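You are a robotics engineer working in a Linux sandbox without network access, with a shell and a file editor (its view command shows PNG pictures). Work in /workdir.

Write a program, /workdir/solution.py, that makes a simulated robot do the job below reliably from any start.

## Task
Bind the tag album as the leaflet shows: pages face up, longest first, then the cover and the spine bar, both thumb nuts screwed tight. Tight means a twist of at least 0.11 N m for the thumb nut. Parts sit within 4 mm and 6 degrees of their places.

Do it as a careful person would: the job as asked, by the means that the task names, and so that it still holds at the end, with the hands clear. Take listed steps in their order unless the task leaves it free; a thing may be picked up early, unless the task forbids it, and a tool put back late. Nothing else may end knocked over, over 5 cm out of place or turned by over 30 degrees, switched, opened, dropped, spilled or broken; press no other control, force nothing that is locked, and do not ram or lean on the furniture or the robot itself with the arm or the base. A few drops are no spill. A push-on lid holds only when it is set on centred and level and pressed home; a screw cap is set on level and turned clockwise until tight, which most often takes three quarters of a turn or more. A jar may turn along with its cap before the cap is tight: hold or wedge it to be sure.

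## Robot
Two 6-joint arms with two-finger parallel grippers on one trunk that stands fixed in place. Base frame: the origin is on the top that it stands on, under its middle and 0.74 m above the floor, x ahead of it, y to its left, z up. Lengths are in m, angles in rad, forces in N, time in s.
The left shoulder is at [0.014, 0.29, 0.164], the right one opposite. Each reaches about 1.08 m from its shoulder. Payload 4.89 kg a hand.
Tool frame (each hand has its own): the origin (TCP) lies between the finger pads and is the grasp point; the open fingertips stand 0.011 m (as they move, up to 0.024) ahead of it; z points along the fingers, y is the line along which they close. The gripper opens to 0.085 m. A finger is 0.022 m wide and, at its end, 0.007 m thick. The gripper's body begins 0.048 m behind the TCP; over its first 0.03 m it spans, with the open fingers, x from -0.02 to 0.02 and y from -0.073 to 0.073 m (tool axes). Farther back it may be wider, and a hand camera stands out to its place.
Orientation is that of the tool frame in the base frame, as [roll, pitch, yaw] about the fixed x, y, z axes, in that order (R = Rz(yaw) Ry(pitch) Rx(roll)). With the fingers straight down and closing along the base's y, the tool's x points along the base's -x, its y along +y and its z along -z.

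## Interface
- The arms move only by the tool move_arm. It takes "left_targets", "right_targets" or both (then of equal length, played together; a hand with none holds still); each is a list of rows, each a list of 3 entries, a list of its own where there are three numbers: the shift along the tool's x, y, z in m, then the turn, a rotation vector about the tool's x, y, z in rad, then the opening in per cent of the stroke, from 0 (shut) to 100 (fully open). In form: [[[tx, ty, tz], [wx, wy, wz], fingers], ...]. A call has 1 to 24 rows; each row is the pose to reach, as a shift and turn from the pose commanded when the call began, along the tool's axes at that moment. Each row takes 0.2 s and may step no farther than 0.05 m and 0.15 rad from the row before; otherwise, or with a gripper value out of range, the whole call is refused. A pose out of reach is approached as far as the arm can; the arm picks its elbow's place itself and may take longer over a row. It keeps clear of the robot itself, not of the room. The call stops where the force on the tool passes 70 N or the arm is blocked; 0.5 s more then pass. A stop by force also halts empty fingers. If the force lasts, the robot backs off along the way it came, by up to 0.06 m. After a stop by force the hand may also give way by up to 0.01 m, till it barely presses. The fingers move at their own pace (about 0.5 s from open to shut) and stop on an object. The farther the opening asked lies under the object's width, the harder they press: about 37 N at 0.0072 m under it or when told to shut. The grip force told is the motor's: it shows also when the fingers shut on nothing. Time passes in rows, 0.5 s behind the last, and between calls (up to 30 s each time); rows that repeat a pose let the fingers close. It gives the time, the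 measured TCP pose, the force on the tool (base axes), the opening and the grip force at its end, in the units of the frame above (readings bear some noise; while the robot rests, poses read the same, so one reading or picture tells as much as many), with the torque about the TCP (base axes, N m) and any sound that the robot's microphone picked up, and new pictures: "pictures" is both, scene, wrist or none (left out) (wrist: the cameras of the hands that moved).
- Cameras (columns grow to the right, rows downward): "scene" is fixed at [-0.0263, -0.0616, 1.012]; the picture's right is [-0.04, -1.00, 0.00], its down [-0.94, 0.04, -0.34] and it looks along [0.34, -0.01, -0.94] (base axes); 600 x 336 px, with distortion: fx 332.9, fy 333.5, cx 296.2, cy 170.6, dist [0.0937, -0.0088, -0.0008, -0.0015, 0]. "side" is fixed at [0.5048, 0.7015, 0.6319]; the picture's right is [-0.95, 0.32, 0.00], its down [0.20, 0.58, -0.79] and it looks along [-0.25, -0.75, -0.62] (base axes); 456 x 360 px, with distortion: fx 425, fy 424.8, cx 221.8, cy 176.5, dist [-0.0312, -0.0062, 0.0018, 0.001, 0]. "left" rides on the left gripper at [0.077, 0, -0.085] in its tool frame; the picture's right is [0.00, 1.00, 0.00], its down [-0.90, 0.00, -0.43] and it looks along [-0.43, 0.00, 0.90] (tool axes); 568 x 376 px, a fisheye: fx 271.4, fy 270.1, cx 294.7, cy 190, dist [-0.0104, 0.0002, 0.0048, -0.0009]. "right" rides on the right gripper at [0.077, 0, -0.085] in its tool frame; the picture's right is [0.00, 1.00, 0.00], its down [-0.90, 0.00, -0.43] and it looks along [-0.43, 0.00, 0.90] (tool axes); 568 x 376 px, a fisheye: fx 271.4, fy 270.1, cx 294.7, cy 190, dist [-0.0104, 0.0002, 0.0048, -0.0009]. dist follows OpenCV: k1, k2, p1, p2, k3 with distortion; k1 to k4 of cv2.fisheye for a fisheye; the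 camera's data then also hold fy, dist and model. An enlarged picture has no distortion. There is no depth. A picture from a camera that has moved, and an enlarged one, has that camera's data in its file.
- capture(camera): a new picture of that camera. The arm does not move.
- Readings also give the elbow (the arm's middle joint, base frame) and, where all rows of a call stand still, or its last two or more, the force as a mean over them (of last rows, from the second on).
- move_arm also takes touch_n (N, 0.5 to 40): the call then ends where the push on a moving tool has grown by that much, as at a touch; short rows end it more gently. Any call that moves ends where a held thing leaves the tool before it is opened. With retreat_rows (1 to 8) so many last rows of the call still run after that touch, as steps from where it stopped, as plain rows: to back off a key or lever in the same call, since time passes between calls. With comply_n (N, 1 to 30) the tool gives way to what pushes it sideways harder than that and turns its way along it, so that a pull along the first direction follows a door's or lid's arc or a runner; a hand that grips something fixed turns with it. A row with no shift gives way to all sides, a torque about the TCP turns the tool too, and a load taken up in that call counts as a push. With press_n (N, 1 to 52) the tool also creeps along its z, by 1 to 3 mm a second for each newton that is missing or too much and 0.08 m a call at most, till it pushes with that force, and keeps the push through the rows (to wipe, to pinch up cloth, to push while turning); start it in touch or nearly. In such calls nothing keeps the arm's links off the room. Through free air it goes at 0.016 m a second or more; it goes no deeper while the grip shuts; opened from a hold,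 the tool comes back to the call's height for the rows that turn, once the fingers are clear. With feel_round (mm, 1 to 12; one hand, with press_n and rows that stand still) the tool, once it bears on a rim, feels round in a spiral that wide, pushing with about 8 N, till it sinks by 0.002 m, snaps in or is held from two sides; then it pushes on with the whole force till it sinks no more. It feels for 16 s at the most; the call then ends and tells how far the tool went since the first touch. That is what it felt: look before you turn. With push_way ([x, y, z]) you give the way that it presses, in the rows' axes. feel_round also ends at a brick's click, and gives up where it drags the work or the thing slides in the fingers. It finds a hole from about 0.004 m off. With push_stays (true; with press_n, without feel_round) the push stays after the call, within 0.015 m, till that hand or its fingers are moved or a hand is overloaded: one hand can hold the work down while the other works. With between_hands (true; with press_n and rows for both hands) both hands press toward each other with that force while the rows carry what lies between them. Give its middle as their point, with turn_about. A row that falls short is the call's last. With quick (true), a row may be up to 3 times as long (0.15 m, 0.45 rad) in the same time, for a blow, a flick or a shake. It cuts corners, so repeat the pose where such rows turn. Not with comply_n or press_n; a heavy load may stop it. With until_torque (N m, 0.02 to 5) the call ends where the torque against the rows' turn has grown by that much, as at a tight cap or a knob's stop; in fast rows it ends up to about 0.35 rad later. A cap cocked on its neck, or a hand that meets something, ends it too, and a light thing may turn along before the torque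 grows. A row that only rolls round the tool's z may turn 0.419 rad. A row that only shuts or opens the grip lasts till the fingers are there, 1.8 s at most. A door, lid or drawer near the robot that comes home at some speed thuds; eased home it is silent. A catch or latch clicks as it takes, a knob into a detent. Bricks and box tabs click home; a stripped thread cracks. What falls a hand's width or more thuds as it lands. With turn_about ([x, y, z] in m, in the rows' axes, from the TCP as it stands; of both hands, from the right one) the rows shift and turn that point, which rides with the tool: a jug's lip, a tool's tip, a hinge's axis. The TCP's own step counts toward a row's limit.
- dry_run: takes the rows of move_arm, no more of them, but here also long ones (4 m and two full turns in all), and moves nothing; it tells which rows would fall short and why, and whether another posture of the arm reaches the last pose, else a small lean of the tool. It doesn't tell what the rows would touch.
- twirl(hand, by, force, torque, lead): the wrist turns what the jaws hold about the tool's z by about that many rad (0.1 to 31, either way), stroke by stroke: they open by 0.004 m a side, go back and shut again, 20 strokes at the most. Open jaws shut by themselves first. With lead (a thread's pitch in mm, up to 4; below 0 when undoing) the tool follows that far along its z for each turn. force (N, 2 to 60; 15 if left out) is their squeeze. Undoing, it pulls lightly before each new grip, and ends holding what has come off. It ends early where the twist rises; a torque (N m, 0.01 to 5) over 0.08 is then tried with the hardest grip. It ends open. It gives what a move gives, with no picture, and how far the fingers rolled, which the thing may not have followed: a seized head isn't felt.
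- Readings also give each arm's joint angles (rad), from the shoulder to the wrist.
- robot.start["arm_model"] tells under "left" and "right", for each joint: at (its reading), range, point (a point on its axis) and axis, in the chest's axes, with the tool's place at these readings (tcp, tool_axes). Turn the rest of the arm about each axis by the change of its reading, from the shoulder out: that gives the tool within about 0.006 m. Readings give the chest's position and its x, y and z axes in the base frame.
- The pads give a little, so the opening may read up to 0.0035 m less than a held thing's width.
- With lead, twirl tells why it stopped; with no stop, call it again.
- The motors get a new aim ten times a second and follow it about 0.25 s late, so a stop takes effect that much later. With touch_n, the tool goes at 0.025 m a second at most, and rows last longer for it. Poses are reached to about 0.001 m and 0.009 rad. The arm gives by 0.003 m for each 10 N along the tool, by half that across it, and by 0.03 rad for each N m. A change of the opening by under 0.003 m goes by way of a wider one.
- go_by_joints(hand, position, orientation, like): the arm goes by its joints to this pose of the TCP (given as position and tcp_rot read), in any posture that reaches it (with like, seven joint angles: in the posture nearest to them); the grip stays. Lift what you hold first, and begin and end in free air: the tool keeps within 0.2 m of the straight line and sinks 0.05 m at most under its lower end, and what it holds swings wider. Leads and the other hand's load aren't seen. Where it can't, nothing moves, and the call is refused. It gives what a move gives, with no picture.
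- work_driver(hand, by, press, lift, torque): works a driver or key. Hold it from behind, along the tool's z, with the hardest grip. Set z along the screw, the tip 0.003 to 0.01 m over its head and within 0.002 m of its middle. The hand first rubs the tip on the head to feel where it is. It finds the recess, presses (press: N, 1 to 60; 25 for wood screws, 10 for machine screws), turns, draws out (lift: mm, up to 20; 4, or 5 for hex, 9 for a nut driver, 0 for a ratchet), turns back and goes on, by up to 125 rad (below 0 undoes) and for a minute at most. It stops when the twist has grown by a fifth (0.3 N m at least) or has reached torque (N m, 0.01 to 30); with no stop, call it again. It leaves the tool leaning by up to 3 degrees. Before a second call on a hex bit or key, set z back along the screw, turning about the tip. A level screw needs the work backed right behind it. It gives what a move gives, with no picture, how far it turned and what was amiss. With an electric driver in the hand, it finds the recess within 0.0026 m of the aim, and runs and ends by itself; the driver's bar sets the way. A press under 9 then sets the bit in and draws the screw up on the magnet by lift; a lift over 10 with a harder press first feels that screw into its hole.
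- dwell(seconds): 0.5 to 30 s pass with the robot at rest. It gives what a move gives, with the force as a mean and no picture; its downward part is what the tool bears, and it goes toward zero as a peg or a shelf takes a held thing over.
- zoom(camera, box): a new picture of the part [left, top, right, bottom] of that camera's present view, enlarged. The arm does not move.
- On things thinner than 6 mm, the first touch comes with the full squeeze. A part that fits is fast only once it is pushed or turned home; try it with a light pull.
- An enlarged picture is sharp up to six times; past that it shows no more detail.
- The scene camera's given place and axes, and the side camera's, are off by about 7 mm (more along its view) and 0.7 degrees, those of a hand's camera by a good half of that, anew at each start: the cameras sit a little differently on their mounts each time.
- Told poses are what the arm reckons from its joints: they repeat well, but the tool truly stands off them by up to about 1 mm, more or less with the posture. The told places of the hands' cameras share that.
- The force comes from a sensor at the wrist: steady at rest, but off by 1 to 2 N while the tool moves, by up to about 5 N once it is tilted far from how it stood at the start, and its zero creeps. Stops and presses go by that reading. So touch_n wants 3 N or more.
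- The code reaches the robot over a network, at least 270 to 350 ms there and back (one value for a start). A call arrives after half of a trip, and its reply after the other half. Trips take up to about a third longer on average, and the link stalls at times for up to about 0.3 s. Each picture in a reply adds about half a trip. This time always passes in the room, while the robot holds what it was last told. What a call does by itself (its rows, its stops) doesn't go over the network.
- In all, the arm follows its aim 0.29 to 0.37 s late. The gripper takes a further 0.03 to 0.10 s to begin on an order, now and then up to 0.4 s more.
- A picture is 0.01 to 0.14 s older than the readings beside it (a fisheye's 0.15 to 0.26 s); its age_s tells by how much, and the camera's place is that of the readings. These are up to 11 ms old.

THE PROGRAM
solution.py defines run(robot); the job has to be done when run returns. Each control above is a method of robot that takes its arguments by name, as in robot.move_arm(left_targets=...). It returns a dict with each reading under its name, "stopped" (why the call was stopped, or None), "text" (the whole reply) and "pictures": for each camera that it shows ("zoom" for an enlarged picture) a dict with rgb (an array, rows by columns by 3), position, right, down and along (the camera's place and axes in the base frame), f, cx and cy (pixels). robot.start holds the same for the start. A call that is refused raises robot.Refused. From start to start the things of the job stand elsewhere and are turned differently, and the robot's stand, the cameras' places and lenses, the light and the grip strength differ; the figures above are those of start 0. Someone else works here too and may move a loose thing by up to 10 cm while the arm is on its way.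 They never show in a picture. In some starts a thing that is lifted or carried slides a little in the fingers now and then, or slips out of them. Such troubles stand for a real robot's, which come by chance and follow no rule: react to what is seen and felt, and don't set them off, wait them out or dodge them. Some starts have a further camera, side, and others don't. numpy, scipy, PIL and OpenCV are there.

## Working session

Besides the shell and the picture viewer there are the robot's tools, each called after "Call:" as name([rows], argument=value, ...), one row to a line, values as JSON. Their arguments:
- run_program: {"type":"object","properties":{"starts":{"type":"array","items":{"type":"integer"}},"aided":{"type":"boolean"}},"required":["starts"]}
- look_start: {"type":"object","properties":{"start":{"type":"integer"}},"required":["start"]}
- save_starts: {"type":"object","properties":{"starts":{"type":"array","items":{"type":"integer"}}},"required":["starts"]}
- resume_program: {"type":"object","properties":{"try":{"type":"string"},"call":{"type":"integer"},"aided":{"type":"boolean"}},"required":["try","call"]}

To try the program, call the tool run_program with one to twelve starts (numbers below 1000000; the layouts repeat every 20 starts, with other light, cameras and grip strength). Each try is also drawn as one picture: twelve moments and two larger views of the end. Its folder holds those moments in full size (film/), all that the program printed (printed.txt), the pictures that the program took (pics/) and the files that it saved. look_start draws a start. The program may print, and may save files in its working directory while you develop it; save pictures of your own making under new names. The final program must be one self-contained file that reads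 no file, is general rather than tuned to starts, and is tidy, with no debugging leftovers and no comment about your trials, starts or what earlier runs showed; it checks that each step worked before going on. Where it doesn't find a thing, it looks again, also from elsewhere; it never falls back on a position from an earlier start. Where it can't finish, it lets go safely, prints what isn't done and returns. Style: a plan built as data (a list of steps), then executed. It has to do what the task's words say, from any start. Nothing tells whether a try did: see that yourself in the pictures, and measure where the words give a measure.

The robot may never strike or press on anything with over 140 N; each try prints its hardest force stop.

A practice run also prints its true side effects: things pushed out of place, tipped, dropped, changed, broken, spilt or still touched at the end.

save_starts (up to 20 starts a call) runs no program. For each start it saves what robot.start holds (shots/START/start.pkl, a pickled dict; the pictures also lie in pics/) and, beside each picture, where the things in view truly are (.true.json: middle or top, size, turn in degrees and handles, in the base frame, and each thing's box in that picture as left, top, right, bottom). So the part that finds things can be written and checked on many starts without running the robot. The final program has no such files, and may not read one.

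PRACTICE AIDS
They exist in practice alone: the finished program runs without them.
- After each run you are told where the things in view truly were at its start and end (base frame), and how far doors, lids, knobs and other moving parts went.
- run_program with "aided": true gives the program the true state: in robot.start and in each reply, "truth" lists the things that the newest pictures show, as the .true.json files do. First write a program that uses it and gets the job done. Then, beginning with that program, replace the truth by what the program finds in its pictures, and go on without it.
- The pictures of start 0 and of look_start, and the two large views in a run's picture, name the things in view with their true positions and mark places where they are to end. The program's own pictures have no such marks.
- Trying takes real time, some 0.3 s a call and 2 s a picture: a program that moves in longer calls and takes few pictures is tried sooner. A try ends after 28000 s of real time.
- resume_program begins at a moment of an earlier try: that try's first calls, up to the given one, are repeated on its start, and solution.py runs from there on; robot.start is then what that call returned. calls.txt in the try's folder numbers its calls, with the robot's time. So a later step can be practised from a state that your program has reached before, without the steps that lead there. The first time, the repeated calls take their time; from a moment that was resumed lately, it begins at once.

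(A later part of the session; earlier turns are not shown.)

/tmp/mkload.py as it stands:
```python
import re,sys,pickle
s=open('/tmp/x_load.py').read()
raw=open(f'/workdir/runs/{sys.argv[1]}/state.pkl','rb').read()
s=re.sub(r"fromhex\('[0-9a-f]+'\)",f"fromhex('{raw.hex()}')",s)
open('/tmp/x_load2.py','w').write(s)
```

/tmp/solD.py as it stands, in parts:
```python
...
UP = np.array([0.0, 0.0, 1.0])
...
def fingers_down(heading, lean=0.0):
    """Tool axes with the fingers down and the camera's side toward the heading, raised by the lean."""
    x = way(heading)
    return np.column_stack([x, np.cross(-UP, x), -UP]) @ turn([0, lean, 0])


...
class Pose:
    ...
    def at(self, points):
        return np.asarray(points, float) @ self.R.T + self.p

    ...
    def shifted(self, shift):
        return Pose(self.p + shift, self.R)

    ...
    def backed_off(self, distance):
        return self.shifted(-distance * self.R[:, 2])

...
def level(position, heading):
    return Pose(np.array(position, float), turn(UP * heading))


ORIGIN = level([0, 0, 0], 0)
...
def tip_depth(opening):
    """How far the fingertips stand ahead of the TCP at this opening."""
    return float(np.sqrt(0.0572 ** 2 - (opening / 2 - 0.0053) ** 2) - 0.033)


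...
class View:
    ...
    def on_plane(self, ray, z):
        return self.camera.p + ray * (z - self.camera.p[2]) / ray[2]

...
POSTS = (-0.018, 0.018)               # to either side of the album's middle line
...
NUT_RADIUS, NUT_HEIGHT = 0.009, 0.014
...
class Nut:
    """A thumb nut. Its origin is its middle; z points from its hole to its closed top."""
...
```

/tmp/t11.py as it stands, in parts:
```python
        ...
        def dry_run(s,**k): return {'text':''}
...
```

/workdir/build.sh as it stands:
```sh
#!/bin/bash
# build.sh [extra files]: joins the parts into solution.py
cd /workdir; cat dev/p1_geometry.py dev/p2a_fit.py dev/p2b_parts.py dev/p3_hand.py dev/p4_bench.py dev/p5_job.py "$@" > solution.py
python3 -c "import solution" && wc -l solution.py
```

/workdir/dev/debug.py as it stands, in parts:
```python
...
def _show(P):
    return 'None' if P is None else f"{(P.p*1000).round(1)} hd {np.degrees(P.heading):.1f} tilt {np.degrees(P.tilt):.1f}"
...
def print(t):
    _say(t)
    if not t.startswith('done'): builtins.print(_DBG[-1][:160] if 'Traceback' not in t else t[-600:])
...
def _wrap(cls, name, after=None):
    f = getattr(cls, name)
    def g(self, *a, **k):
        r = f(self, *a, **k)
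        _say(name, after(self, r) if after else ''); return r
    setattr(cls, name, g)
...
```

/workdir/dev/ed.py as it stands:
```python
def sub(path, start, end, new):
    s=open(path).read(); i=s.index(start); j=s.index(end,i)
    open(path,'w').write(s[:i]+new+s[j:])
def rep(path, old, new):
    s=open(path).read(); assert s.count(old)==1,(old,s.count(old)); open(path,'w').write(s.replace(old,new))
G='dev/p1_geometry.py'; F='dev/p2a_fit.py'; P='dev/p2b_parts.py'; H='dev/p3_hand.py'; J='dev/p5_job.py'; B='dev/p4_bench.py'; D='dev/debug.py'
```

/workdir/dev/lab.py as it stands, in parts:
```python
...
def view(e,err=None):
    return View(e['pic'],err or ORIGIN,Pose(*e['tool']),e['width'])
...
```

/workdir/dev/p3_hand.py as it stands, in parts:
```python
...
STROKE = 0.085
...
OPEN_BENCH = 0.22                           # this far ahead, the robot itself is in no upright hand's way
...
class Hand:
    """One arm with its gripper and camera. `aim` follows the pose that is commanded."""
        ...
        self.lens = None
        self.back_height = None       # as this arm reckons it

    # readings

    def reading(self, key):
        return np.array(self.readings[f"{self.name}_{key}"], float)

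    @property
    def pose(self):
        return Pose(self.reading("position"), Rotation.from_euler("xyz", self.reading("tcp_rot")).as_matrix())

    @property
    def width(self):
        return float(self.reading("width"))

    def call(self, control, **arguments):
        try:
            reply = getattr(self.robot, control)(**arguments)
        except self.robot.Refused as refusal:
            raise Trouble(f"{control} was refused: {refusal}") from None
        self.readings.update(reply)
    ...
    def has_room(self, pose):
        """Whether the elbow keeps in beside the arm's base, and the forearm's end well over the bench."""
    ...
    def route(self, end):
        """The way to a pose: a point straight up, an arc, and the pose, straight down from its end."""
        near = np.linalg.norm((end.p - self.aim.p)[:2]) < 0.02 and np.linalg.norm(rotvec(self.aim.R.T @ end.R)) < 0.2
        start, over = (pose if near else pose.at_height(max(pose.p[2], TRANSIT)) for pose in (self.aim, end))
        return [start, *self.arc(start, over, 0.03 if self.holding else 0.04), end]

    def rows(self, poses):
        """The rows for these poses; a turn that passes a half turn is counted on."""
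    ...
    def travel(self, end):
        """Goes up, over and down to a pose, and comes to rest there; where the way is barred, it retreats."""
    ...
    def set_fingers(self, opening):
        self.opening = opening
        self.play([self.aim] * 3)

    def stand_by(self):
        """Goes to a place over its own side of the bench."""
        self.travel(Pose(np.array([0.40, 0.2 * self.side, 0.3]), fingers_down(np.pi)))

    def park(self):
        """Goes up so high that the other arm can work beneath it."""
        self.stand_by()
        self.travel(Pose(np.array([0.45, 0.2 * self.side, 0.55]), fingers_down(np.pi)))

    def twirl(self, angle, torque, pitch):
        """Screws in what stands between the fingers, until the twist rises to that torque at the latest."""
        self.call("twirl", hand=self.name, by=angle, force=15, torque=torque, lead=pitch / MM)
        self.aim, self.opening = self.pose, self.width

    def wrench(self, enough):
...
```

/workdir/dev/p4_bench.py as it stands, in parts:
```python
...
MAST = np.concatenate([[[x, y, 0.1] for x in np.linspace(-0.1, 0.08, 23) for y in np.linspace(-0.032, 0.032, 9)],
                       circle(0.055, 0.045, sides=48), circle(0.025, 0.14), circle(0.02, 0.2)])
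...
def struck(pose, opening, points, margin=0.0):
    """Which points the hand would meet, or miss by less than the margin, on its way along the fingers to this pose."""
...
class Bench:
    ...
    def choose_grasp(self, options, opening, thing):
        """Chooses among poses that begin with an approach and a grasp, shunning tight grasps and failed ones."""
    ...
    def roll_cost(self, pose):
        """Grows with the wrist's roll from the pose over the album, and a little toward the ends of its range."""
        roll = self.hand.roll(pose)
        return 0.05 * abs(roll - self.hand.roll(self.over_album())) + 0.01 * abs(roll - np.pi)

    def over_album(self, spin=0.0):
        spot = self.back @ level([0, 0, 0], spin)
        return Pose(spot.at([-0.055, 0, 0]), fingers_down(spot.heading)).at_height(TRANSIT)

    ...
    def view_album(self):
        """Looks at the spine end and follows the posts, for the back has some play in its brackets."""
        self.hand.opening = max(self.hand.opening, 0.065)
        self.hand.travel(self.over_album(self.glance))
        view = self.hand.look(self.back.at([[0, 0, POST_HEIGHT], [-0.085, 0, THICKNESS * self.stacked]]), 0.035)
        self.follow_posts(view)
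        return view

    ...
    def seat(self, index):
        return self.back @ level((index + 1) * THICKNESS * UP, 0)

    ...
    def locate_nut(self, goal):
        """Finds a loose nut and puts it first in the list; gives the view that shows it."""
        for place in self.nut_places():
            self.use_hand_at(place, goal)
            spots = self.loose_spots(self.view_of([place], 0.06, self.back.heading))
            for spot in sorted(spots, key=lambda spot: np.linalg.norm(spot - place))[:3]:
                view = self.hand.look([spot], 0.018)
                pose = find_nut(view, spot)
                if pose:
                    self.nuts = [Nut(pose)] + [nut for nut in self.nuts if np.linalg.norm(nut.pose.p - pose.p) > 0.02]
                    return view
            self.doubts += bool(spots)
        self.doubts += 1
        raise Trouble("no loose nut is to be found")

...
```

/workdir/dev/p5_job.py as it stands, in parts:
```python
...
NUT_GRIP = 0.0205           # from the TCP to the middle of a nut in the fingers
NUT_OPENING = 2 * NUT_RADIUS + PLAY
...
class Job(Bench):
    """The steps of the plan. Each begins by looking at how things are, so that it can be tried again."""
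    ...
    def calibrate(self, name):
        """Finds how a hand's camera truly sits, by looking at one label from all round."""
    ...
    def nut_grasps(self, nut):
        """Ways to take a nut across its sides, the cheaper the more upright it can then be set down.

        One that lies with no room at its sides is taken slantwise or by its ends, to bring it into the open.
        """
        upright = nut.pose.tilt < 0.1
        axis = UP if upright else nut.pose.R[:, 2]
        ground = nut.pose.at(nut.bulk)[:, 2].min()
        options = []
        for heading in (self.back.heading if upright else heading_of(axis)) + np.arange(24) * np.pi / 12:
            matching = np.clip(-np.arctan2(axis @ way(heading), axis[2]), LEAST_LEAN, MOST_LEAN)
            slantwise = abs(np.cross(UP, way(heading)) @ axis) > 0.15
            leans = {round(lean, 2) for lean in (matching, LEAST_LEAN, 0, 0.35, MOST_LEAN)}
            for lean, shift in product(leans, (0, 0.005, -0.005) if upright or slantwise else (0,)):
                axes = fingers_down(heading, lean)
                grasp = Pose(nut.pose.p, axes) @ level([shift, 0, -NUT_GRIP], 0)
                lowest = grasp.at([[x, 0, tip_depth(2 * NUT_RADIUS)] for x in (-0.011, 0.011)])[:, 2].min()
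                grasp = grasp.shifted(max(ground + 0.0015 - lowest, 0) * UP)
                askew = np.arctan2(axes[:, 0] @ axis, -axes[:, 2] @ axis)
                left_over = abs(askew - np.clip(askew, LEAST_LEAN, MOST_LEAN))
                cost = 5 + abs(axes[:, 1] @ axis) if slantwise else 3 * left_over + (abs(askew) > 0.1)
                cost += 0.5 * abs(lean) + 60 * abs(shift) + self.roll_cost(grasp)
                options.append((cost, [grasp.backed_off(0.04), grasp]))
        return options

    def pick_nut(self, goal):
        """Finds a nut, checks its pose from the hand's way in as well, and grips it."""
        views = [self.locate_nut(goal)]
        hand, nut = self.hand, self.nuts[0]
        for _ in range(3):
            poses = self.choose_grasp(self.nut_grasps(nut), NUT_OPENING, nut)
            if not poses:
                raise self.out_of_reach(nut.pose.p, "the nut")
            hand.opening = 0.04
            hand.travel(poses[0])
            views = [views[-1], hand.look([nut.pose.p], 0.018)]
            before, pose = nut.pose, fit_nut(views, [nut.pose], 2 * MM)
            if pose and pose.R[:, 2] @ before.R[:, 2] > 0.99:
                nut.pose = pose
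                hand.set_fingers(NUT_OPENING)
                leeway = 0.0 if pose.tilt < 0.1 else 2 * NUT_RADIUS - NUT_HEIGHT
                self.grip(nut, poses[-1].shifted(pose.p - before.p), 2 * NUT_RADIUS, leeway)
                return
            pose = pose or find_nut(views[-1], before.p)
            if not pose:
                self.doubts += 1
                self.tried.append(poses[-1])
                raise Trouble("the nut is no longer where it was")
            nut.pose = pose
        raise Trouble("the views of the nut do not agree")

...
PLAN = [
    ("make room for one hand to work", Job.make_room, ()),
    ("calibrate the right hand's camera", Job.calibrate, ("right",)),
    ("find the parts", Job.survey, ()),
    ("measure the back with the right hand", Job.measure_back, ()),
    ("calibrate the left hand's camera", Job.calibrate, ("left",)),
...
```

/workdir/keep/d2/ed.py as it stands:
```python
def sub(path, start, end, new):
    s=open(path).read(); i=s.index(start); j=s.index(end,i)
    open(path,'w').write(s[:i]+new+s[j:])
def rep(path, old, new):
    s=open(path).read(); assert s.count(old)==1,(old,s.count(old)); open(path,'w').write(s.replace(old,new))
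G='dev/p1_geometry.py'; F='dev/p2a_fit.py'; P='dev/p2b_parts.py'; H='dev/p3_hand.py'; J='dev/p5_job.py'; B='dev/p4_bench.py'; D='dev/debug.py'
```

```bash
cd /workdir && python3 - <<'EOF'
exec(open('dev/ed.py').read())
rep(H, '''        self.stand_by()
        self.travel(Pose(np.array([0.45, 0.2 * self.side, 0.55]), fingers_down(np.pi)))
''', '''        self.stand_by()
        self.wait_aloft(inward=False)

    def wait_aloft(self, inward):
        """Moves along high over the bench. Inward, its shoulder is turned out of the gap beside the mast."""
        x, y = (0.33, -0.04) if inward else (0.45, 0.2)
        self.travel(Pose(np.array([x, y * self.side, 0.55]), fingers_down(np.pi)))
''')
rep(B, '''        self.hand.travel(self.over_album(self.glance))
''', '''        self.hand.travel(self.over_album(self.glance))
        if self.other.side * self.other.pose.p[1] < 0.15:
            self.other.wait_aloft(inward=False)
''')
rep(J, '''            poses = self.choose_grasp(self.nut_grasps(nut), NUT_OPENING, nut)
            if not poses:
''', '''            poses = self.choose_grasp(self.nut_grasps(nut), NUT_OPENING, nut)
            if not poses and nut.pose.p[0] < OPEN_BENCH and self.other.side * nut.pose.p[1] > 0:
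                self.other.wait_aloft(inward=True)
                poses = self.choose_grasp(self.nut_grasps(nut), NUT_OPENING, nut)
            if not poses:
''')
EOF
python3 /tmp/mkload.py 044_start15200 && cat >> /tmp/x_load2.py <<'EOF'

def _load2(job):
    job.capped = {POSTS[0]}
    job.nuts = [Nut(level([0.057, 0.08, 0.007], 0))]
    job.hand.camera_error = ORIGIN
    if job.hand.name != 'right': job.hand, job.other = job.other, job.hand
    job.hand.camera_error = ORIGIN
    job.back = level([0.2757, 0.1192, job.back.p[2]], np.radians(90.8))
    for i, p in enumerate(job.plates): p.pose = job.seat(i)
    global labelled_plates
    labelled_plates = lambda view: [job.plates[6]]
    job.calibrate('right')
    job.view_album(); job.view_album()
_wrap(Hand, 'wait_aloft', lambda s, r: f"{s.name} {_show(s.pose)}")
_wrap(Hand, 'retreat', lambda s, r: _show(s.pose))
PLAN[:] = [('load', _load, ()), ('load2', _load2, ()), ('nut', Job.fasten, (POSTS[1],)), ('away', Job.withdraw, ())]
EOF
./build.sh dev/debug.py /tmp/x_load2.py; grep -n "view_album\|measure_back" runs/044_start15200/dbg.txt | head -3
```

```text
1820 solution.py
8:[71s #48] view_album back [276.4 118.8  13.6] hd 89.6 tilt 0.0 sup 0.86
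13:[123s #84] view_album back [275.1 119.2  14.2] hd 90.1 tilt 0.0 sup 0.81
22:[151s #101] view_album back [275.1 119.1  14.2] hd 90.2 tilt 0.0 sup 0.75
```

Call:
resume_program(try="047_start19000", call=318)

```text
start 19000: the program ran to its end; ended at 1101 s after 464 calls; force stops 0; side effects: none; picture: runs/051_start19000/film.png
truly, at the start (base frame, m): album page middle [0.205, -0.17, 0.019], turned -90.0 degrees; album page middle [0.305, 0.26, 0.019], turned -90.0 degrees; album page middle [0.405, -0.17, 0.019], turned -90.0 degrees; album page middle [0.205, 0.26, 0.019], turned -90.0 degrees; album page middle [0.305, -0.17, 0.019], turned -90.0 degrees; album page middle [0.405, 0.26, 0.019], turned -90.0 degrees; album cover middle [0.39, 0.045, 0.019], turned -90.0 degrees; spine bar middle [0.195, 0.095, 0.019], turned 0.0 degrees; thumb nut middle [0.057, 0.08, 0.007], turned 95.0 degrees; thumb nut middle [0.221, -0.05, 0.015], turned 7.0 degrees; tag album leaflet middle [0.57, 0.045, 0.133], turned -90.0 degrees; green paper pad middle [0.585, -0.3, 0.008], turned -89.0 degrees; orange paper pad middle [0.585, -0.47, 0.013], turned -89.0 degrees; tag album board middle [0.305, 0.045, 0.009], turned -90.0 degrees; album back middle [0.275, 0.045, 0.031], turned -90.0 degrees; white paper pad middle [0.585, 0.39, 0.015], turned -91.0 degrees
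truly, at the end (base frame, m): album page middle [0.276, 0.05, 0.016], turned -89.0 degrees; album page middle [0.276, 0.055, 0.02], turned -89.0 degrees; album page middle [0.277, 0.061, 0.024], turned -89.0 degrees; album page middle [0.277, 0.066, 0.028], turned -89.0 degrees; album page middle [0.276, 0.071, 0.032], turned -89.0 degrees; album page middle [0.276, 0.076, 0.036], turned -89.0 degrees; album cover middle [0.276, 0.081, 0.04], turned -89.0 degrees; spine bar middle [0.276, 0.119, 0.044], turned -89.0 degrees; thumb nut middle [-0.028, 0.065, 0.007], turned 83.0 degrees; thumb nut middle [0.293, 0.119, 0.053], turned 0.0 degrees; green paper pad middle [0.585, -0.3, 0.008], turned -89.0 degrees; tag album leaflet middle [0.57, 0.045, 0.133], turned -90.0 degrees; tag album board middle [0.305, 0.045, 0.009], turned -90.0 degrees; album back middle [0.275, 0.046, 0.031], turned -90.0 degrees; orange paper pad middle [0.585, -0.47, 0.013], turned -89.0 degrees
[714s #84] trouble (nut): the right hand did not get to [-0.014  0.095  0.06 ]: stopped in row 3 (right hand): the held thing left the tool; the commanded pose 
[716s #86] the part could not be put back: the part slipped out of the fingers
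[744s #101] trouble (nut): a view of [-0.02  0.08  0.02] is out of the left hand's reach
[812s #178] trouble (nut): the part slipped out of the fingers
[845s #231] trouble (nut): the nut is out of the right hand's reach
[873s #242] trouble (nut): a view of [-0.03  0.07  0.  ] is out of the left hand's reach
[919s #304] trouble (nut): the nut is out of the right hand's reach
[949s #317] trouble (nut): a view of [-0.03  0.07  0.  ] is out of the left hand's reach
[996s #379] trouble (nut): the nut is out of the right hand's reach
[1026s #392] trouble (nut): a view of [-0.03  0.07  0.  ] is out of the left hand's reach
[1073s #454] trouble (nut): the nut is out of the right hand's reach
[1073s #454] NOT DONE: nut; away
[1090s #458] trouble (away): the right hand did not get to [ 0.4 -0.2  0.3]: out of reach
last: [1101s #464] done: away
```

```bash
cd /workdir && cp keep/solution_046.py solution.py && cat runs/051_start19000/dbg.txt | cut -c1-200
```

```text
[638s #1] done: load
[661s #23] calib 6 [-0.83 -2.19 -0.84] [ 0.12 -0.29 -0.2 ] misfit 0.10
[669s #26] view_album back [276.1 119.9  13.6] hd 90.8 tilt 0.0 sup 0.92
[671s #28] view_album back [276.3 120.1  13.6] hd 90.8 tilt 0.0 sup 0.93
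[671s #28] done: load2
[673s #30] view_album back [276.3 120.1  13.6] hd 90.8 tilt 0.0 sup 0.92
[673s #31] pic10 nut None sup 0.34 
[673s #31] check_post None
[682s #40] choose: tried 3 [ 59.1 122.3  95. ] hd -149.2 tilt 180.0
[687s #43] pic14 nut [-27.6  71.6   3.6] hd -0.3 tilt 4.1 sup 0.92 
[687s #65] choose: tried 22 None
[698s #66] wait_aloft left [329.2 -39.8 550.7] hd 179.8 tilt 179.9
[698s #75] choose: tried 9 [-19.3  86.5  22.9] hd -119.2 tilt 139.9
[705s #78] pic15 nut [-26.9  71.5   8.4] hd -0.2 tilt 3.9 sup 0.72 
[707s #79] try grip [-18.6  86.4  27.8] hd -119.2 tilt 139.9 thing [-26.9  71.5   8.4] hd -0.2 tilt 3.9 y.axis -0.01
[712s #82] grip tcp [-18.6  86.   28.4] hd -119.0 tilt 139.9 w 0.0164 F 15.8 held [-0.1  0.1 26. ] hd -114.3 tilt 143.8
[714s #84] STOP move_arm stopped in row 3 (right hand): the held thing left the tool; the commanded pose is now the measured one [-0.0166  0.0899  0.0417] w 0.0144
[714s #84] trouble (nut): the right hand did not get to [-0.014  0.095  0.06 ]: stopped in row 3 (right hand): the held thing left the tool; the commanded pose is now the measured one
[716s #86] the part could not be put back: the part slipped out of the fingers
[718s #87] let_go tcp [-11.7  97.7  59.3] hd -119.0 tilt 140.2 held [-0.1  0.1 26. ] hd -114.3 tilt 143.8
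[729s #91] wait_aloft left [450.4 200.3 550.9] hd 179.8 tilt 180.0
[729s #92] view_album back [276.1 119.9  13.6] hd 90.8 tilt 0.0 sup 0.91
[731s #94] view_album back [276.  120.   13.6] hd 90.8 tilt 0.0 sup 0.91
[731s #95] pic18 nut None sup 0.33 
[731s #95] check_post None
[738s #97] wait_aloft right [ 449.5 -200.   549.4] hd -179.8 tilt 179.9
[744s #101] view_album back [276.  120.   14.2] hd 90.8 tilt 0.0 sup 0.23
[744s #101] change_hands left
[744s #101] choose: tried 0 None
[744s #101] trouble (nut): a view of [-0.02  0.08  0.02] is out of the left hand's reach
[747s #103] view_album back [276.  120.   14.2] hd 90.8 tilt 0.0 sup 0.21
[747s #103] pic20 the cover [270.8 124.3  49.9] hd 91.2 tilt 0.7 sup 0.79 
[749s #105] view_album back [269.5 122.9  14.2] hd 91.2 tilt 0.0 sup 0.83
[751s #107] view_album back [269.9 123.1  14.2] hd 91.2 tilt 0.0 sup 0.86
[751s #108] pic23 nut None sup 0.29 
[751s #108] check_post None
[764s #120] note_nuts [[-44.0, 65.0, 7.0]]
[771s #122] wait_aloft left [449.1 201.3 549.7] hd 179.8 tilt 179.8
[777s #125] view_album back [269.9 123.1  13.6] hd 91.2 tilt 0.0 sup 0.19
[777s #125] change_hands right
[777s #127] choose: tried 2 [ 41.6 116.6  95. ] hd -148.8 tilt 180.0
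[782s #130] pic30 nut [-26.2  69.3   4.6] hd -0.0 tilt 0.9 sup 0.90 
[782s #150] choose: tried 20 None
[792s #151] wait_aloft left [329.4 -39.9 550.5] hd 179.8 tilt 179.8
[792s #169] choose: tried 18 [-18.   84.2  24.5] hd -118.8 tilt 139.9
[803s #172] pic31 nut [-26.3  68.9   7.9] hd -0.0 tilt 2.2 sup 0.73 
[805s #173] try grip [-18.1  83.9  27.8] hd -118.8 tilt 139.9 thing [-26.3  68.9   7.9] hd -0.0 tilt 2.2 y.axis 0.01
[810s #176] grip tcp [-17.8  84.3  28.8] hd -118.8 tilt 139.8 w 0.0152 F 13.4 held [-0.1 -0.  27.3] hd -113.1 tilt 141.9
[812s #178] STOP move_arm stopped in row 3 (right hand): the held thing left the tool; the commanded pose is now the measured one [-0.0167  0.0861  0.037 ] w 0.0096
[812s #178] trouble (nut): the part slipped out of the fingers
[813s #179] let_go tcp [-16.7  86.2  37.1] hd -118.9 tilt 140.0 held [-0.1 -0.  27.3] hd -113.1 tilt 141.9
[825s #183] wait_aloft left [450.1 200.6 550.5] hd 179.8 tilt 179.8
[825s #184] view_album back [269.9 123.1  13.6] hd 91.2 tilt 0.0 sup 0.23
[825s #184] pic32 the cover [276.5 119.2  39.6] hd 91.0 tilt 0.5 sup 0.83 
[827s #186] view_album back [276.2 120.   13.6] hd 91.0 tilt 0.0 sup 0.92
[829s #188] view_album back [276.1 120.1  13.6] hd 91.0 tilt 0.0 sup 0.92
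[829s #189] pic35 nut None sup 0.33 
[829s #189] check_post None
[829s #193] choose: tried 4 [ 60.6 122.2  95. ] hd -149.0 tilt 180.0
[835s #196] pic37 nut [-28.4  65.5   3. ] hd -0.1 tilt 5.5 sup 0.90 
[835s #213] choose: tried 17 None
[845s #214] wait_aloft left [329.9 -40.2 550.4] hd 179.8 tilt 179.8
[845s #231] choose: tried 17 None
[845s #231] trouble (nut): the nut is out of the right hand's reach
[857s #233] wait_aloft left [450.6 200.1 550.3] hd 179.8 tilt 179.8
[857s #234] view_album back [276.1 119.9  13.6] hd 91.0 tilt 0.0 sup 0.91
[859s #236] view_album back [276.1 119.8  13.6] hd 91.0 tilt 0.0 sup 0.91
[859s #237] pic40 nut None sup 0.33 
[859s #237] check_post None
[866s #239] wait_aloft right [ 449.3 -200.3  550. ] hd -179.9 tilt 179.7
[873s #242] view_album back [276.1 119.8  14.2] hd 91.0 tilt 0.0 sup 0.23
[873s #242] change_hands left
[873s #242] choose: tried 0 None
[873s #242] trouble (nut): a view of [-0.03  0.07  0.  ] is out of the left hand's reach
[874s #244] view_album back [276.1 119.8  14.2] hd 91.0 tilt 0.0 sup 0.22
[874s #244] pic42 the cover [270.8 124.4  49.5] hd 91.2 tilt 0.7 sup 0.79 
[877s #246] view_album back [269.7 122.8  14.2] hd 91.2 tilt 0.0 sup 0.85
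[879s #248] view_album back [269.9 122.9  14.2] hd 91.2 tilt 0.0 sup 0.86
[879s #249] pic45 nut None sup 0.30 
[879s #249] check_post None
[892s #261] note_nuts [[-45.0, 61.0, 7.0]]
[898s #263] wait_aloft left [450.5 199.8 550. ] hd 179.7 tilt 179.9
[905s #266] view_album back [269.9 122.9  13.6] hd 91.2 tilt 0.0 sup 0.20
[905s #266] change_hands right
[905s #268] choose: tried 2 [ 40.2 112.8  95. ] hd -148.8 tilt 180.0
[910s #271] pic52 nut [-27.2  66.    4.9] hd -0.0 tilt 1.0 sup 0.91 
[910s #287] choose: tried 16 None
[919s #288] wait_aloft left [330.5 -39.8 549.8] hd -179.7 tilt 179.9
[919s #304] choose: tried 16 None
[919s #304] trouble (nut): the nut is out of the right hand's reach
[931s #306] wait_aloft left [450.8 199.6 549.9] hd -179.8 tilt 179.8
[931s #307] view_album back [269.9 122.9  13.6] hd 91.2 tilt 0.0 sup 0.21
[931s #307] pic53 the cover [276.2 119.2  39.8] hd 91.0 tilt 0.5 sup 0.83 
[934s #309] view_album back [276.2 119.9  13.6] hd 91.0 tilt 0.0 sup 0.92
[936s #311] view_album back [276.2 120.   13.6] hd 91.0 tilt 0.0 sup 0.91
[936s #312] pic56 nut None sup 0.34 
[936s #312] check_post None
[943s #314] wait_aloft right [ 450.2 -198.9  550. ] hd 179.9 tilt 179.9
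[949s #317] view_album back [276.2 120.   14.2] hd 91.0 tilt 0.0 sup 0.22
[949s #317] change_hands left
[949s #317] choose: tried 0 None
[949s #317] trouble (nut): a view of [-0.03  0.07  0.  ] is out of the left hand's reach
[951s #319] view_album back [276.2 120.   14.2] hd 91.0 tilt 0.0 sup 0.22
[951s #319] pic58 the cover [270.7 124.4  49.7] hd 91.3 tilt 0.6 sup 0.80 
[953s #321] view_album back [269.9 122.7  14.2] hd 91.3 tilt 0.0 sup 0.86
[955s #323] view_album back [270.  123.1  14.2] hd 91.3 tilt 0.0 sup 0.86
[955s #324] pic61 nut None sup 0.27 
[955s #324] check_post None
[968s #336] note_nuts [[-45.0, 62.0, 7.0]]
[975s #338] wait_aloft left [449.1 200.3 550.2] hd 179.7 tilt 179.8
[981s #341] view_album back [270.  123.1  13.6] hd 91.3 tilt 0.0 sup 0.15
[981s #341] change_hands right
[981s #343] choose: tried 2 [ 40.1 113.5  95. ] hd -148.7 tilt 180.0
[986s #346] pic68 nut [-27.2  65.9   4.9] hd -0.0 tilt 1.0 sup 0.91 
[986s #362] choose: tried 16 None
[996s #363] wait_aloft left [329.6 -39.8 549.8] hd -179.7 tilt 179.6
[996s #379] choose: tried 16 None
[996s #379] trouble (nut): the nut is out of the right hand's reach
[1008s #381] wait_aloft left [449.8 199.7 549.7] hd -179.7 tilt 179.8
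[1008s #382] view_album back [270.  123.1  13.6] hd 91.3 tilt 0.0 sup 0.20
[1008s #382] pic69 the cover [276.3 119.2  39.7] hd 91.0 tilt 0.5 sup 0.82 
[1011s #384] view_album back [276.1 120.1  13.6] hd 91.0 tilt 0.0 sup 0.93
[1013s #386] view_album back [276.1 120.1  13.6] hd 91.0 tilt 0.0 sup 0.93
[1013s #387] pic72 nut None sup 0.32 
[1013s #387] check_post None
[1020s #389] wait_aloft right [ 449.7 -200.5  549.9] hd 179.9 tilt 179.9
[1026s #392] view_album back [276.1 120.1  14.2] hd 91.0 tilt 0.0 sup 0.22
[1026s #392] change_hands left
[1026s #392] choose: tried 0 None
[1026s #392] trouble (nut): a view of [-0.03  0.07  0.  ] is out of the left hand's reach
[1028s #394] view_album back [276.1 120.1  14.2] hd 91.0 tilt 0.0 sup 0.22
[1028s #394] pic74 the cover [270.8 124.3  49.8] hd 91.3 tilt 0.6 sup 0.80 
[1030s #396] view_album back [269.8 122.7  14.2] hd 91.3 tilt 0.0 sup 0.87
[1032s #398] view_album back [270.  123.   14.2] hd 91.3 tilt 0.0 sup 0.86
[1032s #399] pic77 nut None sup 0.30 
[1032s #399] check_post None
[1045s #411] note_nuts [[-45.0, 61.0, 7.0]]
[1052s #413] wait_aloft left [449.9 200.9 550.1] hd -179.8 tilt 180.0
[1058s #416] view_album back [270.  123.   13.6] hd 91.3 tilt 0.0 sup 0.22
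[1058s #416] change_hands right
[1058s #418] choose: tried 2 [ 40.1 112.8  95. ] hd -148.7 tilt 180.0
[1064s #421] pic84 nut [-27.4  65.8   4.7] hd -0.0 tilt 1.2 sup 0.91 
[1064s #437] choose: tried 16 None
[1073s #438] wait_aloft left [330.2 -39.3 550.4] hd -179.8 tilt 180.0
[1073s #454] choose: tried 16 None
[1073s #454] trouble (nut): the nut is out of the right hand's reach
[1073s #454] NOT DONE: nut; away
[1073s #454] done: let go
[1090s #458] retreat [271.8  68.6  95. ] hd 91.1 tilt 179.9
[1090s #458] trouble (away): the right hand did not get to [ 0.4 -0.2  0.3]: out of reach
[1094s #460] wait_aloft left [450.4 200.3 550. ] hd -179.8 tilt 179.9
[1094s #461] view_album back [270.  123.   13.6] hd 91.3 tilt 0.0 sup 0.20
[1094s #461] pic85 the cover [276.1 119.1  39.5] hd 91.0 tilt 0.5 sup 0.83 
[1097s #463] view_album back [276.1 119.9  13.6] hd 91.0 tilt 0.0 sup 0.92
[1101s #464] done: away
```

```bash
cd /workdir && python3 - <<'EOF'
exec(open('dev/ed.py').read())
rep(J, '''                grasp = grasp.shifted(max(ground + 0.0015 - lowest, 0) * UP)
''', '''                raised = max(ground + 0.0015 - lowest, 0)
                if upright and raised > 0.005:      # the fingertips would only catch its rounded top
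                    continue
                grasp = grasp.shifted(raised * UP)
''')
rep(J, '''                cost += 0.5 * abs(lean) + 60 * abs(shift) + self.roll_cost(grasp)
''', '''                cost += 0.5 * abs(lean) + 60 * abs(shift) + 150 * upright * raised + self.roll_cost(grasp)
''')
rep(B, '''                if pose:
                    self.nuts = [Nut(pose)] +''', '''                if pose:
                    pose = Pose(view.on_plane(pose.p - view.camera.p, max(pose.p[2], NUT_HEIGHT / 2)), pose.R)
                    self.nuts = [Nut(pose)] +''')
s=open('/tmp/x_load2.py').read()
s=s.replace("('nut', Job.fasten, (POSTS[1],)), ('away', Job.withdraw, ())]","('nut', Job.set_nut_on, (POSTS[1],))]\nATTEMPTS = 2")
open('/tmp/x_load2.py','w').write(s)
EOF
./build.sh dev/debug.py /tmp/x_load2.py
```

```text
1825 solution.py
```

Call:
resume_program(try="047_start19000", call=318)

```text
start 19000: the program ran to its end; ended at 797 s after 161 calls; force stops 0; side effects: none; picture: runs/052_start19000/film.png
truly, at the start (base frame, m): album page middle [0.205, -0.17, 0.019], turned -90.0 degrees; album page middle [0.305, 0.26, 0.019], turned -90.0 degrees; album page middle [0.405, -0.17, 0.019], turned -90.0 degrees; album page middle [0.205, 0.26, 0.019], turned -90.0 degrees; album page middle [0.305, -0.17, 0.019], turned -90.0 degrees; album page middle [0.405, 0.26, 0.019], turned -90.0 degrees; album cover middle [0.39, 0.045, 0.019], turned -90.0 degrees; spine bar middle [0.195, 0.095, 0.019], turned 0.0 degrees; thumb nut middle [0.057, 0.08, 0.007], turned 95.0 degrees; thumb nut middle [0.221, -0.05, 0.015], turned 7.0 degrees; tag album leaflet middle [0.57, 0.045, 0.133], turned -90.0 degrees; green paper pad middle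 [0.585, -0.3, 0.008], turned -89.0 degrees; orange paper pad middle [0.585, -0.47, 0.013], turned -89.0 degrees; tag album board middle [0.305, 0.045, 0.009], turned -90.0 degrees; album back middle [0.275, 0.045, 0.031], turned -90.0 degrees; white paper pad middle [0.585, 0.39, 0.015], turned -91.0 degrees
truly, at the end (base frame, m): album page middle [0.276, 0.05, 0.016], turned -89.0 degrees; album page middle [0.276, 0.055, 0.02], turned -89.0 degrees; album page middle [0.277, 0.061, 0.024], turned -89.0 degrees; album page middle [0.277, 0.066, 0.028], turned -89.0 degrees; album page middle [0.276, 0.071, 0.032], turned -89.0 degrees; album page middle [0.276, 0.076, 0.036], turned -89.0 degrees; album cover middle [0.276, 0.081, 0.04], turned -89.0 degrees; spine bar middle [0.276, 0.119, 0.044], turned -89.0 degrees; thumb nut middle [-0.028, 0.071, 0.007], turned 98.0 degrees; thumb nut middle [0.293, 0.119, 0.053], turned 0.0 degrees; album back middle [0.275, 0.046, 0.031], turned -90.0 degrees; tag album board middle [0.305, 0.045, 0.009], turned -90.0 degrees; tag album leaflet middle [0.57, 0.045, 0.133], turned -90.0 degrees
[696s #74] trouble (nut): the nut is out of the right hand's reach
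[723s #86] trouble (nut): a view of [-0.03  0.07  0.01] is out of the left hand's reach
[723s #86] NOT DONE: nut
[769s #150] trouble (nut): the nut is out of the right hand's reach
[796s #161] trouble (nut): a view of [-0.03  0.07  0.01] is out of the left hand's reach
last: [796s #161] trouble (nut): a view of [-0.03  0.07  0.01] is out of the left hand's reach
```

```bash
cd /workdir && cp keep/solution_046.py solution.py && cat runs/052_start19000/dbg.txt | cut -c1-200
```

```text
[638s #1] done: load
[661s #23] calib 6 [-0.83 -2.04 -1.41] [ 0.1  -0.31 -0.53] misfit 0.10
[669s #26] view_album back [275.9 119.9  13.6] hd 90.8 tilt 0.0 sup 0.92
[671s #28] view_album back [275.9 119.9  13.6] hd 90.8 tilt 0.0 sup 0.90
[671s #28] done: load2
[673s #30] view_album back [275.9 119.9  13.6] hd 90.8 tilt 0.0 sup 0.90
[673s #31] pic10 nut None sup 0.32 
[673s #31] check_post None
[682s #40] choose: tried 3 [ 58.6 121.5  95. ] hd -149.2 tilt 180.0
[687s #43] pic14 nut [-27.3  71.1   4.4] hd -0.0 tilt 3.6 sup 0.92 
[687s #58] choose: tried 15 None
[696s #59] wait_aloft left [329.8 -39.7 549.6] hd 179.8 tilt 179.9
[696s #74] choose: tried 15 None
[696s #74] trouble (nut): the nut is out of the right hand's reach
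[708s #76] wait_aloft left [449.6 200.4 550.2] hd 179.8 tilt 180.0
[708s #77] view_album back [275.9 119.7  13.6] hd 90.8 tilt 0.0 sup 0.90
[710s #79] view_album back [275.9 119.7  13.6] hd 90.8 tilt 0.0 sup 0.92
[710s #80] pic17 nut None sup 0.32 
[710s #80] check_post None
[717s #82] wait_aloft right [ 450.4 -199.3  549.8] hd -179.9 tilt 179.7
[723s #86] view_album back [275.9 119.7  14.2] hd 90.8 tilt 0.0 sup 0.22
[723s #86] change_hands left
[723s #86] choose: tried 0 None
[723s #86] trouble (nut): a view of [-0.03  0.07  0.01] is out of the left hand's reach
[723s #86] NOT DONE: nut
[723s #86] done: let go
[725s #88] view_album back [275.9 119.7  14.2] hd 90.8 tilt 0.0 sup 0.23
[725s #89] pic20 nut None sup 0.19 
[725s #89] check_post None
[738s #101] note_nuts [[281.0, 144.0, 10.0], [-45.0, 67.0, 7.0]]
[745s #103] wait_aloft left [450.  200.8 550. ] hd 180.0 tilt 179.9
[751s #106] view_album back [275.7 119.8  13.6] hd 90.8 tilt 0.0 sup 0.91
[751s #106] change_hands right
[754s #112] choose: tried 3 [ 40.9 118.5  95. ] hd -149.2 tilt 180.0
[759s #115] pic28 nut [-26.5  71.3   5.2] hd 0.0 tilt 1.1 sup 0.91 
[759s #132] choose: tried 17 None
[769s #133] wait_aloft left [329.7 -39.5 550.6] hd -179.9 tilt 180.0
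[769s #150] choose: tried 17 None
[769s #150] trouble (nut): the nut is out of the right hand's reach
[781s #152] wait_aloft left [450.1 200.6 549.6] hd -180.0 tilt 179.9
[781s #153] view_album back [275.7 119.9  13.6] hd 90.8 tilt 0.0 sup 0.92
[783s #155] view_album back [275.7 120.   13.6] hd 90.8 tilt 0.0 sup 0.92
[783s #156] pic31 nut None sup 0.33 
[783s #156] check_post None
[790s #158] wait_aloft right [ 449.1 -199.8  550.4] hd -180.0 tilt 179.8
[796s #161] view_album back [275.7 120.   14.2] hd 90.8 tilt 0.0 sup 0.22
[796s #161] change_hands left
[796s #161] choose: tried 0 None
[796s #161] trouble (nut): a view of [-0.03  0.07  0.01] is out of the left hand's reach
```

```bash
cd /workdir && cat > /tmp/x_probe3.py <<'EOF'


def run(robot):
    class F: start = {'arm_model': {'right': {'point': [[0.014, -0.29, 0]]}, 'left': {'point': [[0.014, 0.29, 0]]}}}
    r = dict(robot.start); r.update(robot.dwell(seconds=0.5))
    R = Hand(F, 'right', r); R.robot = robot
    L = Hand(F, 'left', r); L.robot = robot
    R.set_fingers(NUT_OPENING)
    def probe(h, tag):
        spot = np.r_[-0.028, 0.071, 0.007]
        for lean, shift in ((0.55, 0), (0.7, 0), (0.7, 0.005), (0.85, 0.005), (1.0, 0.005)):
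            line = ''
            for k in range(218, 256, 4):
                axes = fingers_down(np.radians(k), lean)
                g = Pose(spot, axes) @ level([shift, 0, -NUT_GRIP], 0)
                low = g.at([[x, 0, tip_depth(0.018)] for x in (-0.011, 0.011)])[:, 2].min()
                g = g.shifted(max(0.0015 - low, 0) * UP)
                flags = ('m' if struck(g, NUT_OPENING, MAST).any() else '') + ('' if h.has_room(g) else 'e')
                path = h.route(g.backed_off(0.04)) + [g]
                samples = [path[0], *path[-3:0:-(len(path) // 20 + 1)][::-1], *path[-2:]]
                t = robot.dry_run(**{f'{h.name}_targets': h.rows(samples)})['text']
                line += f"{k}{flags}{('a' if 'other arm' in t else 'b' if 'body' in t else '-') if 'fall short' in t else '=OK'} "
            print(tag, lean, shift, line)
    for tag, p in (('Q3', [0.33, -0.04, 0.55]), ('Q4', [0.26, -0.09, 0.55])):
        L.travel(Pose(np.array(p), fingers_down(np.pi)))
        probe(R, tag)
    R.set_fingers(STROKE)
    probe(R, 'Q4 open')
EOF
./build.sh /tmp/x_probe3.py
```

```text
1725 solution.py
```

Call:
resume_program(try="047_start19000", call=318)

```text
start 19000: the program ran to its end; ended at 691 s after 155 calls; force stops 0; side effects: none; picture: runs/053_start19000/film.png
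truly, at the start (base frame, m): album page middle [0.205, -0.17, 0.019], turned -90.0 degrees; album page middle [0.305, 0.26, 0.019], turned -90.0 degrees; album page middle [0.405, -0.17, 0.019], turned -90.0 degrees; album page middle [0.205, 0.26, 0.019], turned -90.0 degrees; album page middle [0.305, -0.17, 0.019], turned -90.0 degrees; album page middle [0.405, 0.26, 0.019], turned -90.0 degrees; album cover middle [0.39, 0.045, 0.019], turned -90.0 degrees; spine bar middle [0.195, 0.095, 0.019], turned 0.0 degrees; thumb nut middle [0.057, 0.08, 0.007], turned 95.0 degrees; thumb nut middle [0.221, -0.05, 0.015], turned 7.0 degrees; tag album leaflet middle [0.57, 0.045, 0.133], turned -90.0 degrees; green paper pad middle [0.585, -0.3, 0.008], turned -89.0 degrees; orange paper pad middle [0.585, -0.47, 0.013], turned -89.0 degrees; tag album board middle [0.305, 0.045, 0.009], turned -90.0 degrees; album back middle [0.275, 0.045, 0.031], turned -90.0 degrees; white paper pad middle [0.585, 0.39, 0.015], turned -91.0 degrees
truly, at the end (base frame, m): album page middle [0.276, 0.05, 0.016], turned -89.0 degrees; album page middle [0.276, 0.055, 0.02], turned -89.0 degrees; album page middle [0.277, 0.061, 0.024], turned -89.0 degrees; album page middle [0.277, 0.066, 0.028], turned -89.0 degrees; album page middle [0.276, 0.071, 0.032], turned -89.0 degrees; album page middle [0.276, 0.076, 0.036], turned -89.0 degrees; album cover middle [0.276, 0.081, 0.04], turned -89.0 degrees; spine bar middle [0.276, 0.119, 0.044], turned -89.0 degrees; thumb nut middle [-0.028, 0.071, 0.007], turned 98.0 degrees; thumb nut middle [0.293, 0.119, 0.053], turned 0.0 degrees; album back middle [0.275, 0.046, 0.031], turned -90.0 degrees; tag album board middle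 [0.305, 0.045, 0.009], turned -90.0 degrees; tag album leaflet middle [0.57, 0.045, 0.133], turned -90.0 degrees; white paper pad middle [0.585, 0.39, 0.015], turned -91.0 degrees
Q3 0.55 0 218mb 222mb 226m=OK 230m=OK 234=OK 238=OK 242m=OK 246m=OK 250ma 254ma 
Q3 0.7 0 218mb 222m=OK 226m=OK 230=OK 234=OK 238=OK 242=OK 246a 250a 254a 
Q3 0.7 0.005 218mb 222mb 226mb 230m=OK 234=OK 238=OK 242=OK 246ma 250a 254ma 
Q3 0.85 0.005 218mb 222m=OK 226m=OK 230=OK 234=OK 238=OK 242=OK 246a 250a 254a 
Q3 1.0 0.005 218m=OK 222m=OK 226=OK 230=OK 234=OK 238=OK 242a 246a 250a 254a 
Q4 0.55 0 218mb 222mb 226m=OK 230m=OK 234=OK 238=OK 242m=OK 246m=OK 250m=OK 254ma 
Q4 0.7 0 218mb 222m=OK 226m=OK 230=OK 234=OK 238=OK 242=OK 246=OK 250a 254a 
Q4 0.7 0.005 218mb 222mb 226mb 230m=OK 234=OK 238=OK 242=OK 246m=OK 250=OK 254ma 
Q4 0.85 0.005 218mb 222m=OK 226m=OK 230=OK 234=OK 238=OK 242=OK 246=OK 250a 254a 
Q4 1.0 0.005 218m=OK 222m=OK 226=OK 230=OK 234=OK 238=OK 242a 246a 250a 254a 
Q4 open 0.55 0 218mb 222mb 226mb 230mb 234b 238b 242mb 246mb 250m=OK 254ma 
Q4 open 0.7 0 218mb 222mb 226mb 230b 234b 238b 242b 246=OK 250a 254a 
Q4 open 0.7 0.005 218mb 222mb 226mb 230mb 234b 238b 242b 246mb 250b 254ma 
Q4 open 0.85 0.005 218mb 222mb 226mb 230b 234b 238b 242b 246b 250a 254a 
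Q4 open 1.0 0.005 218mb 222mb 226b 230b 234b 238b 242a 246a 250a 254a
```

```bash
cd /workdir && cp keep/solution_046.py solution.py
```

```text
(no output)
```

```bash
cd /workdir && python3 - <<'EOF'
exec(open('dev/ed.py').read())
rep(H, "(0.33, -0.04) if inward", "(0.28, -0.08) if inward")
rep(J, '''            if not poses and nut.pose.p[0] < OPEN_BENCH and self.other.side * nut.pose.p[1] > 0:
                self.other.wait_aloft(inward=True)
''', '''            if not poses:
                self.gain_room(nut.pose.p)
''')
rep(J, '''    def pick_nut(self, goal):
''', '''    def gain_room(self, corner):
        """For a nut in a tight corner, the fingers are narrowed and the other arm turns its shoulder away."""
        self.hand.set_fingers(NUT_OPENING)
        if corner[0] < OPEN_BENCH and self.other.side * corner[1] > 0:
            self.other.wait_aloft(inward=True)

    def pick_nut(self, goal):
''')
rep(H, '''        """Moves along high over the bench. Inward, its shoulder is turned out of the gap beside the mast."""
''', '''        """Moves along high over the bench. Inward, its shoulder is turned out of the gap beside the mast."""
''')
rep(H, '''    def wait_aloft(self, inward):
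''', '''    @property
    def swung_in(self):
        return self.side * self.pose.p[1] < 0.15

    def wait_aloft(self, inward):
''')
rep(B, "if self.other.side * self.other.pose.p[1] < 0.15:", "if self.other.swung_in:")
EOF
./build.sh dev/debug.py /tmp/x_load2.py
```

```text
1835 solution.py
```

Call:
resume_program(try="047_start19000", call=318)

```text
start 19000: the program ran to its end; ended at 767 s after 115 calls; force stops 0; side effects: none; picture: runs/054_start19000/film.png
truly, at the start (base frame, m): album page middle [0.205, -0.17, 0.019], turned -90.0 degrees; album page middle [0.305, 0.26, 0.019], turned -90.0 degrees; album page middle [0.405, -0.17, 0.019], turned -90.0 degrees; album page middle [0.205, 0.26, 0.019], turned -90.0 degrees; album page middle [0.305, -0.17, 0.019], turned -90.0 degrees; album page middle [0.405, 0.26, 0.019], turned -90.0 degrees; album cover middle [0.39, 0.045, 0.019], turned -90.0 degrees; spine bar middle [0.195, 0.095, 0.019], turned 0.0 degrees; thumb nut middle [0.057, 0.08, 0.007], turned 95.0 degrees; thumb nut middle [0.221, -0.05, 0.015], turned 7.0 degrees; tag album leaflet middle [0.57, 0.045, 0.133], turned -90.0 degrees; green paper pad middle [0.585, -0.3, 0.008], turned -89.0 degrees; orange paper pad middle [0.585, -0.47, 0.013], turned -89.0 degrees; tag album board middle [0.305, 0.045, 0.009], turned -90.0 degrees; album back middle [0.275, 0.045, 0.031], turned -90.0 degrees; white paper pad middle [0.585, 0.39, 0.015], turned -91.0 degrees
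truly, at the end (base frame, m): album page middle [0.276, 0.05, 0.016], turned -89.0 degrees; album page middle [0.276, 0.055, 0.02], turned -89.0 degrees; album page middle [0.277, 0.061, 0.024], turned -89.0 degrees; album page middle [0.277, 0.066, 0.028], turned -89.0 degrees; album page middle [0.276, 0.071, 0.032], turned -89.0 degrees; album page middle [0.276, 0.076, 0.036], turned -89.0 degrees; album cover middle [0.276, 0.081, 0.04], turned -89.0 degrees; spine bar middle [0.276, 0.119, 0.044], turned -89.0 degrees; thumb nut middle [0.257, 0.119, 0.058], turned -56.0 degrees; thumb nut middle [0.293, 0.119, 0.053], turned 0.0 degrees; album back middle [0.275, 0.046, 0.031], turned -90.0 degrees; tag album board middle [0.305, 0.045, 0.009], turned -90.0 degrees; tag album leaflet middle [0.57, 0.045, 0.133], turned -90.0 degrees
last: [766s #115] done: nut
```

```bash
cd /workdir && cp keep/solution_046.py solution.py && cat runs/054_start19000/dbg.txt | cut -c1-200
```

```text
[638s #1] done: load
[661s #23] calib 6 [-1.08 -2.14 -1.28] [ 0.08 -0.24 -0.65] misfit 0.10
[670s #26] view_album back [275.6 119.8  13.6] hd 90.8 tilt 0.0 sup 0.92
[672s #28] view_album back [275.7 119.8  13.6] hd 90.8 tilt 0.0 sup 0.92
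[672s #28] done: load2
[673s #30] view_album back [275.7 119.8  13.6] hd 90.8 tilt 0.0 sup 0.92
[673s #31] pic10 nut None sup 0.33 
[673s #31] check_post None
[682s #40] choose: tried 3 [ 58.9 121.5  95. ] hd -149.2 tilt 180.0
[687s #43] pic14 nut [-27.3  70.8   3.9] hd -0.1 tilt 3.8 sup 0.92 
[687s #58] choose: tried 15 None
[698s #60] wait_aloft left [279.5 -79.9 549.5] hd 179.8 tilt 179.9
[698s #73] choose: tried 13 [-22.4  79.1  26.4] hd -119.2 tilt 139.9
[707s #76] pic15 nut [-27.7  70.4   3.8] hd -0.2 tilt 7.7 sup 0.80 
[709s #77] try grip [-23.1  78.6  23.2] hd -119.2 tilt 139.9 thing [-27.7  70.4   3.8] hd -0.2 tilt 7.7 y.axis -0.04
[713s #79] STOP move_arm stopped in row 6 (right hand): TOUCH l [-0.0226  0.0798  0.0252] w 0.0276
[716s #81] grip tcp [-22.1  80.5  25.6] hd -119.4 tilt 139.8 w 0.0176 F 29.3 held [-5.2 -0.1 24.1] hd -116.5 tilt 147.1
[726s #85] carry tcp [390.2 126.7  62. ] hd 89.6 tilt 147.2
[728s #86] STOP move_arm stopped in row 9 (right hand): TOUCH l [0.3907 0.1267 0.0357] w 0.0176
[730s #87] let_go tcp [390.6 126.7  35.9] hd 89.6 tilt 147.2 held [-5.2 -0.1 24.1] hd -116.5 tilt 147.1
[732s #88] stand_nut_up 
[738s #91] wait_aloft left [450.7 199.7 549.8] hd 179.8 tilt 180.0
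[738s #92] view_album back [275.6 119.8  13.6] hd 90.8 tilt 0.0 sup 0.92
[738s #93] pic17 nut None sup 0.33 
[738s #93] check_post None
[742s #97] pic19 nut [391.5 135.2  13.4] hd 0.0 tilt 0.2 sup 0.84 
[745s #100] pic20 nut [391.7 135.2  13.4] hd 0.0 tilt 0.1 sup 0.75 
[747s #101] try grip [391.7 135.2  33.9] hd 90.8 tilt 180.0 thing [391.7 135.2  13.4] hd 0.0 tilt 0.1 y.axis -0.0
[752s #104] grip tcp [391.5 134.8  34.3] hd 91.2 tilt 179.7 w 0.0176 F 21.9 held [ 0.5  0.2 20.9] hd 91.2 tilt 179.8
[757s #107] carry tcp [257.5 118.6  92.6] hd 91.0 tilt 179.7
[757s #108] pic21 nut [258.5 119.   67.7] hd -0.3 tilt 2.6 sup 0.77 
[761s #110] STOP move_arm stopped in row 6 (right hand): TOUCH l [0.2568 0.1187 0.0828] w 0.018
[763s #111] let_go tcp [257.1 119.3  84.4] hd 91.0 tilt 179.6 held [ 0.4  0.9 24.9] hd 91.2 tilt 177.3
[766s #114] view_album back [275.6 119.8  13.6] hd 90.8 tilt 0.0 sup 0.77
[766s #115] pic23 nut [257.8 119.7  57.1] hd 90.8 tilt 0.9 sup 0.92 
[766s #115] check_post [257.8 119.7  57.1] hd 90.8 tilt 0.9
[766s #115] done: nut
```

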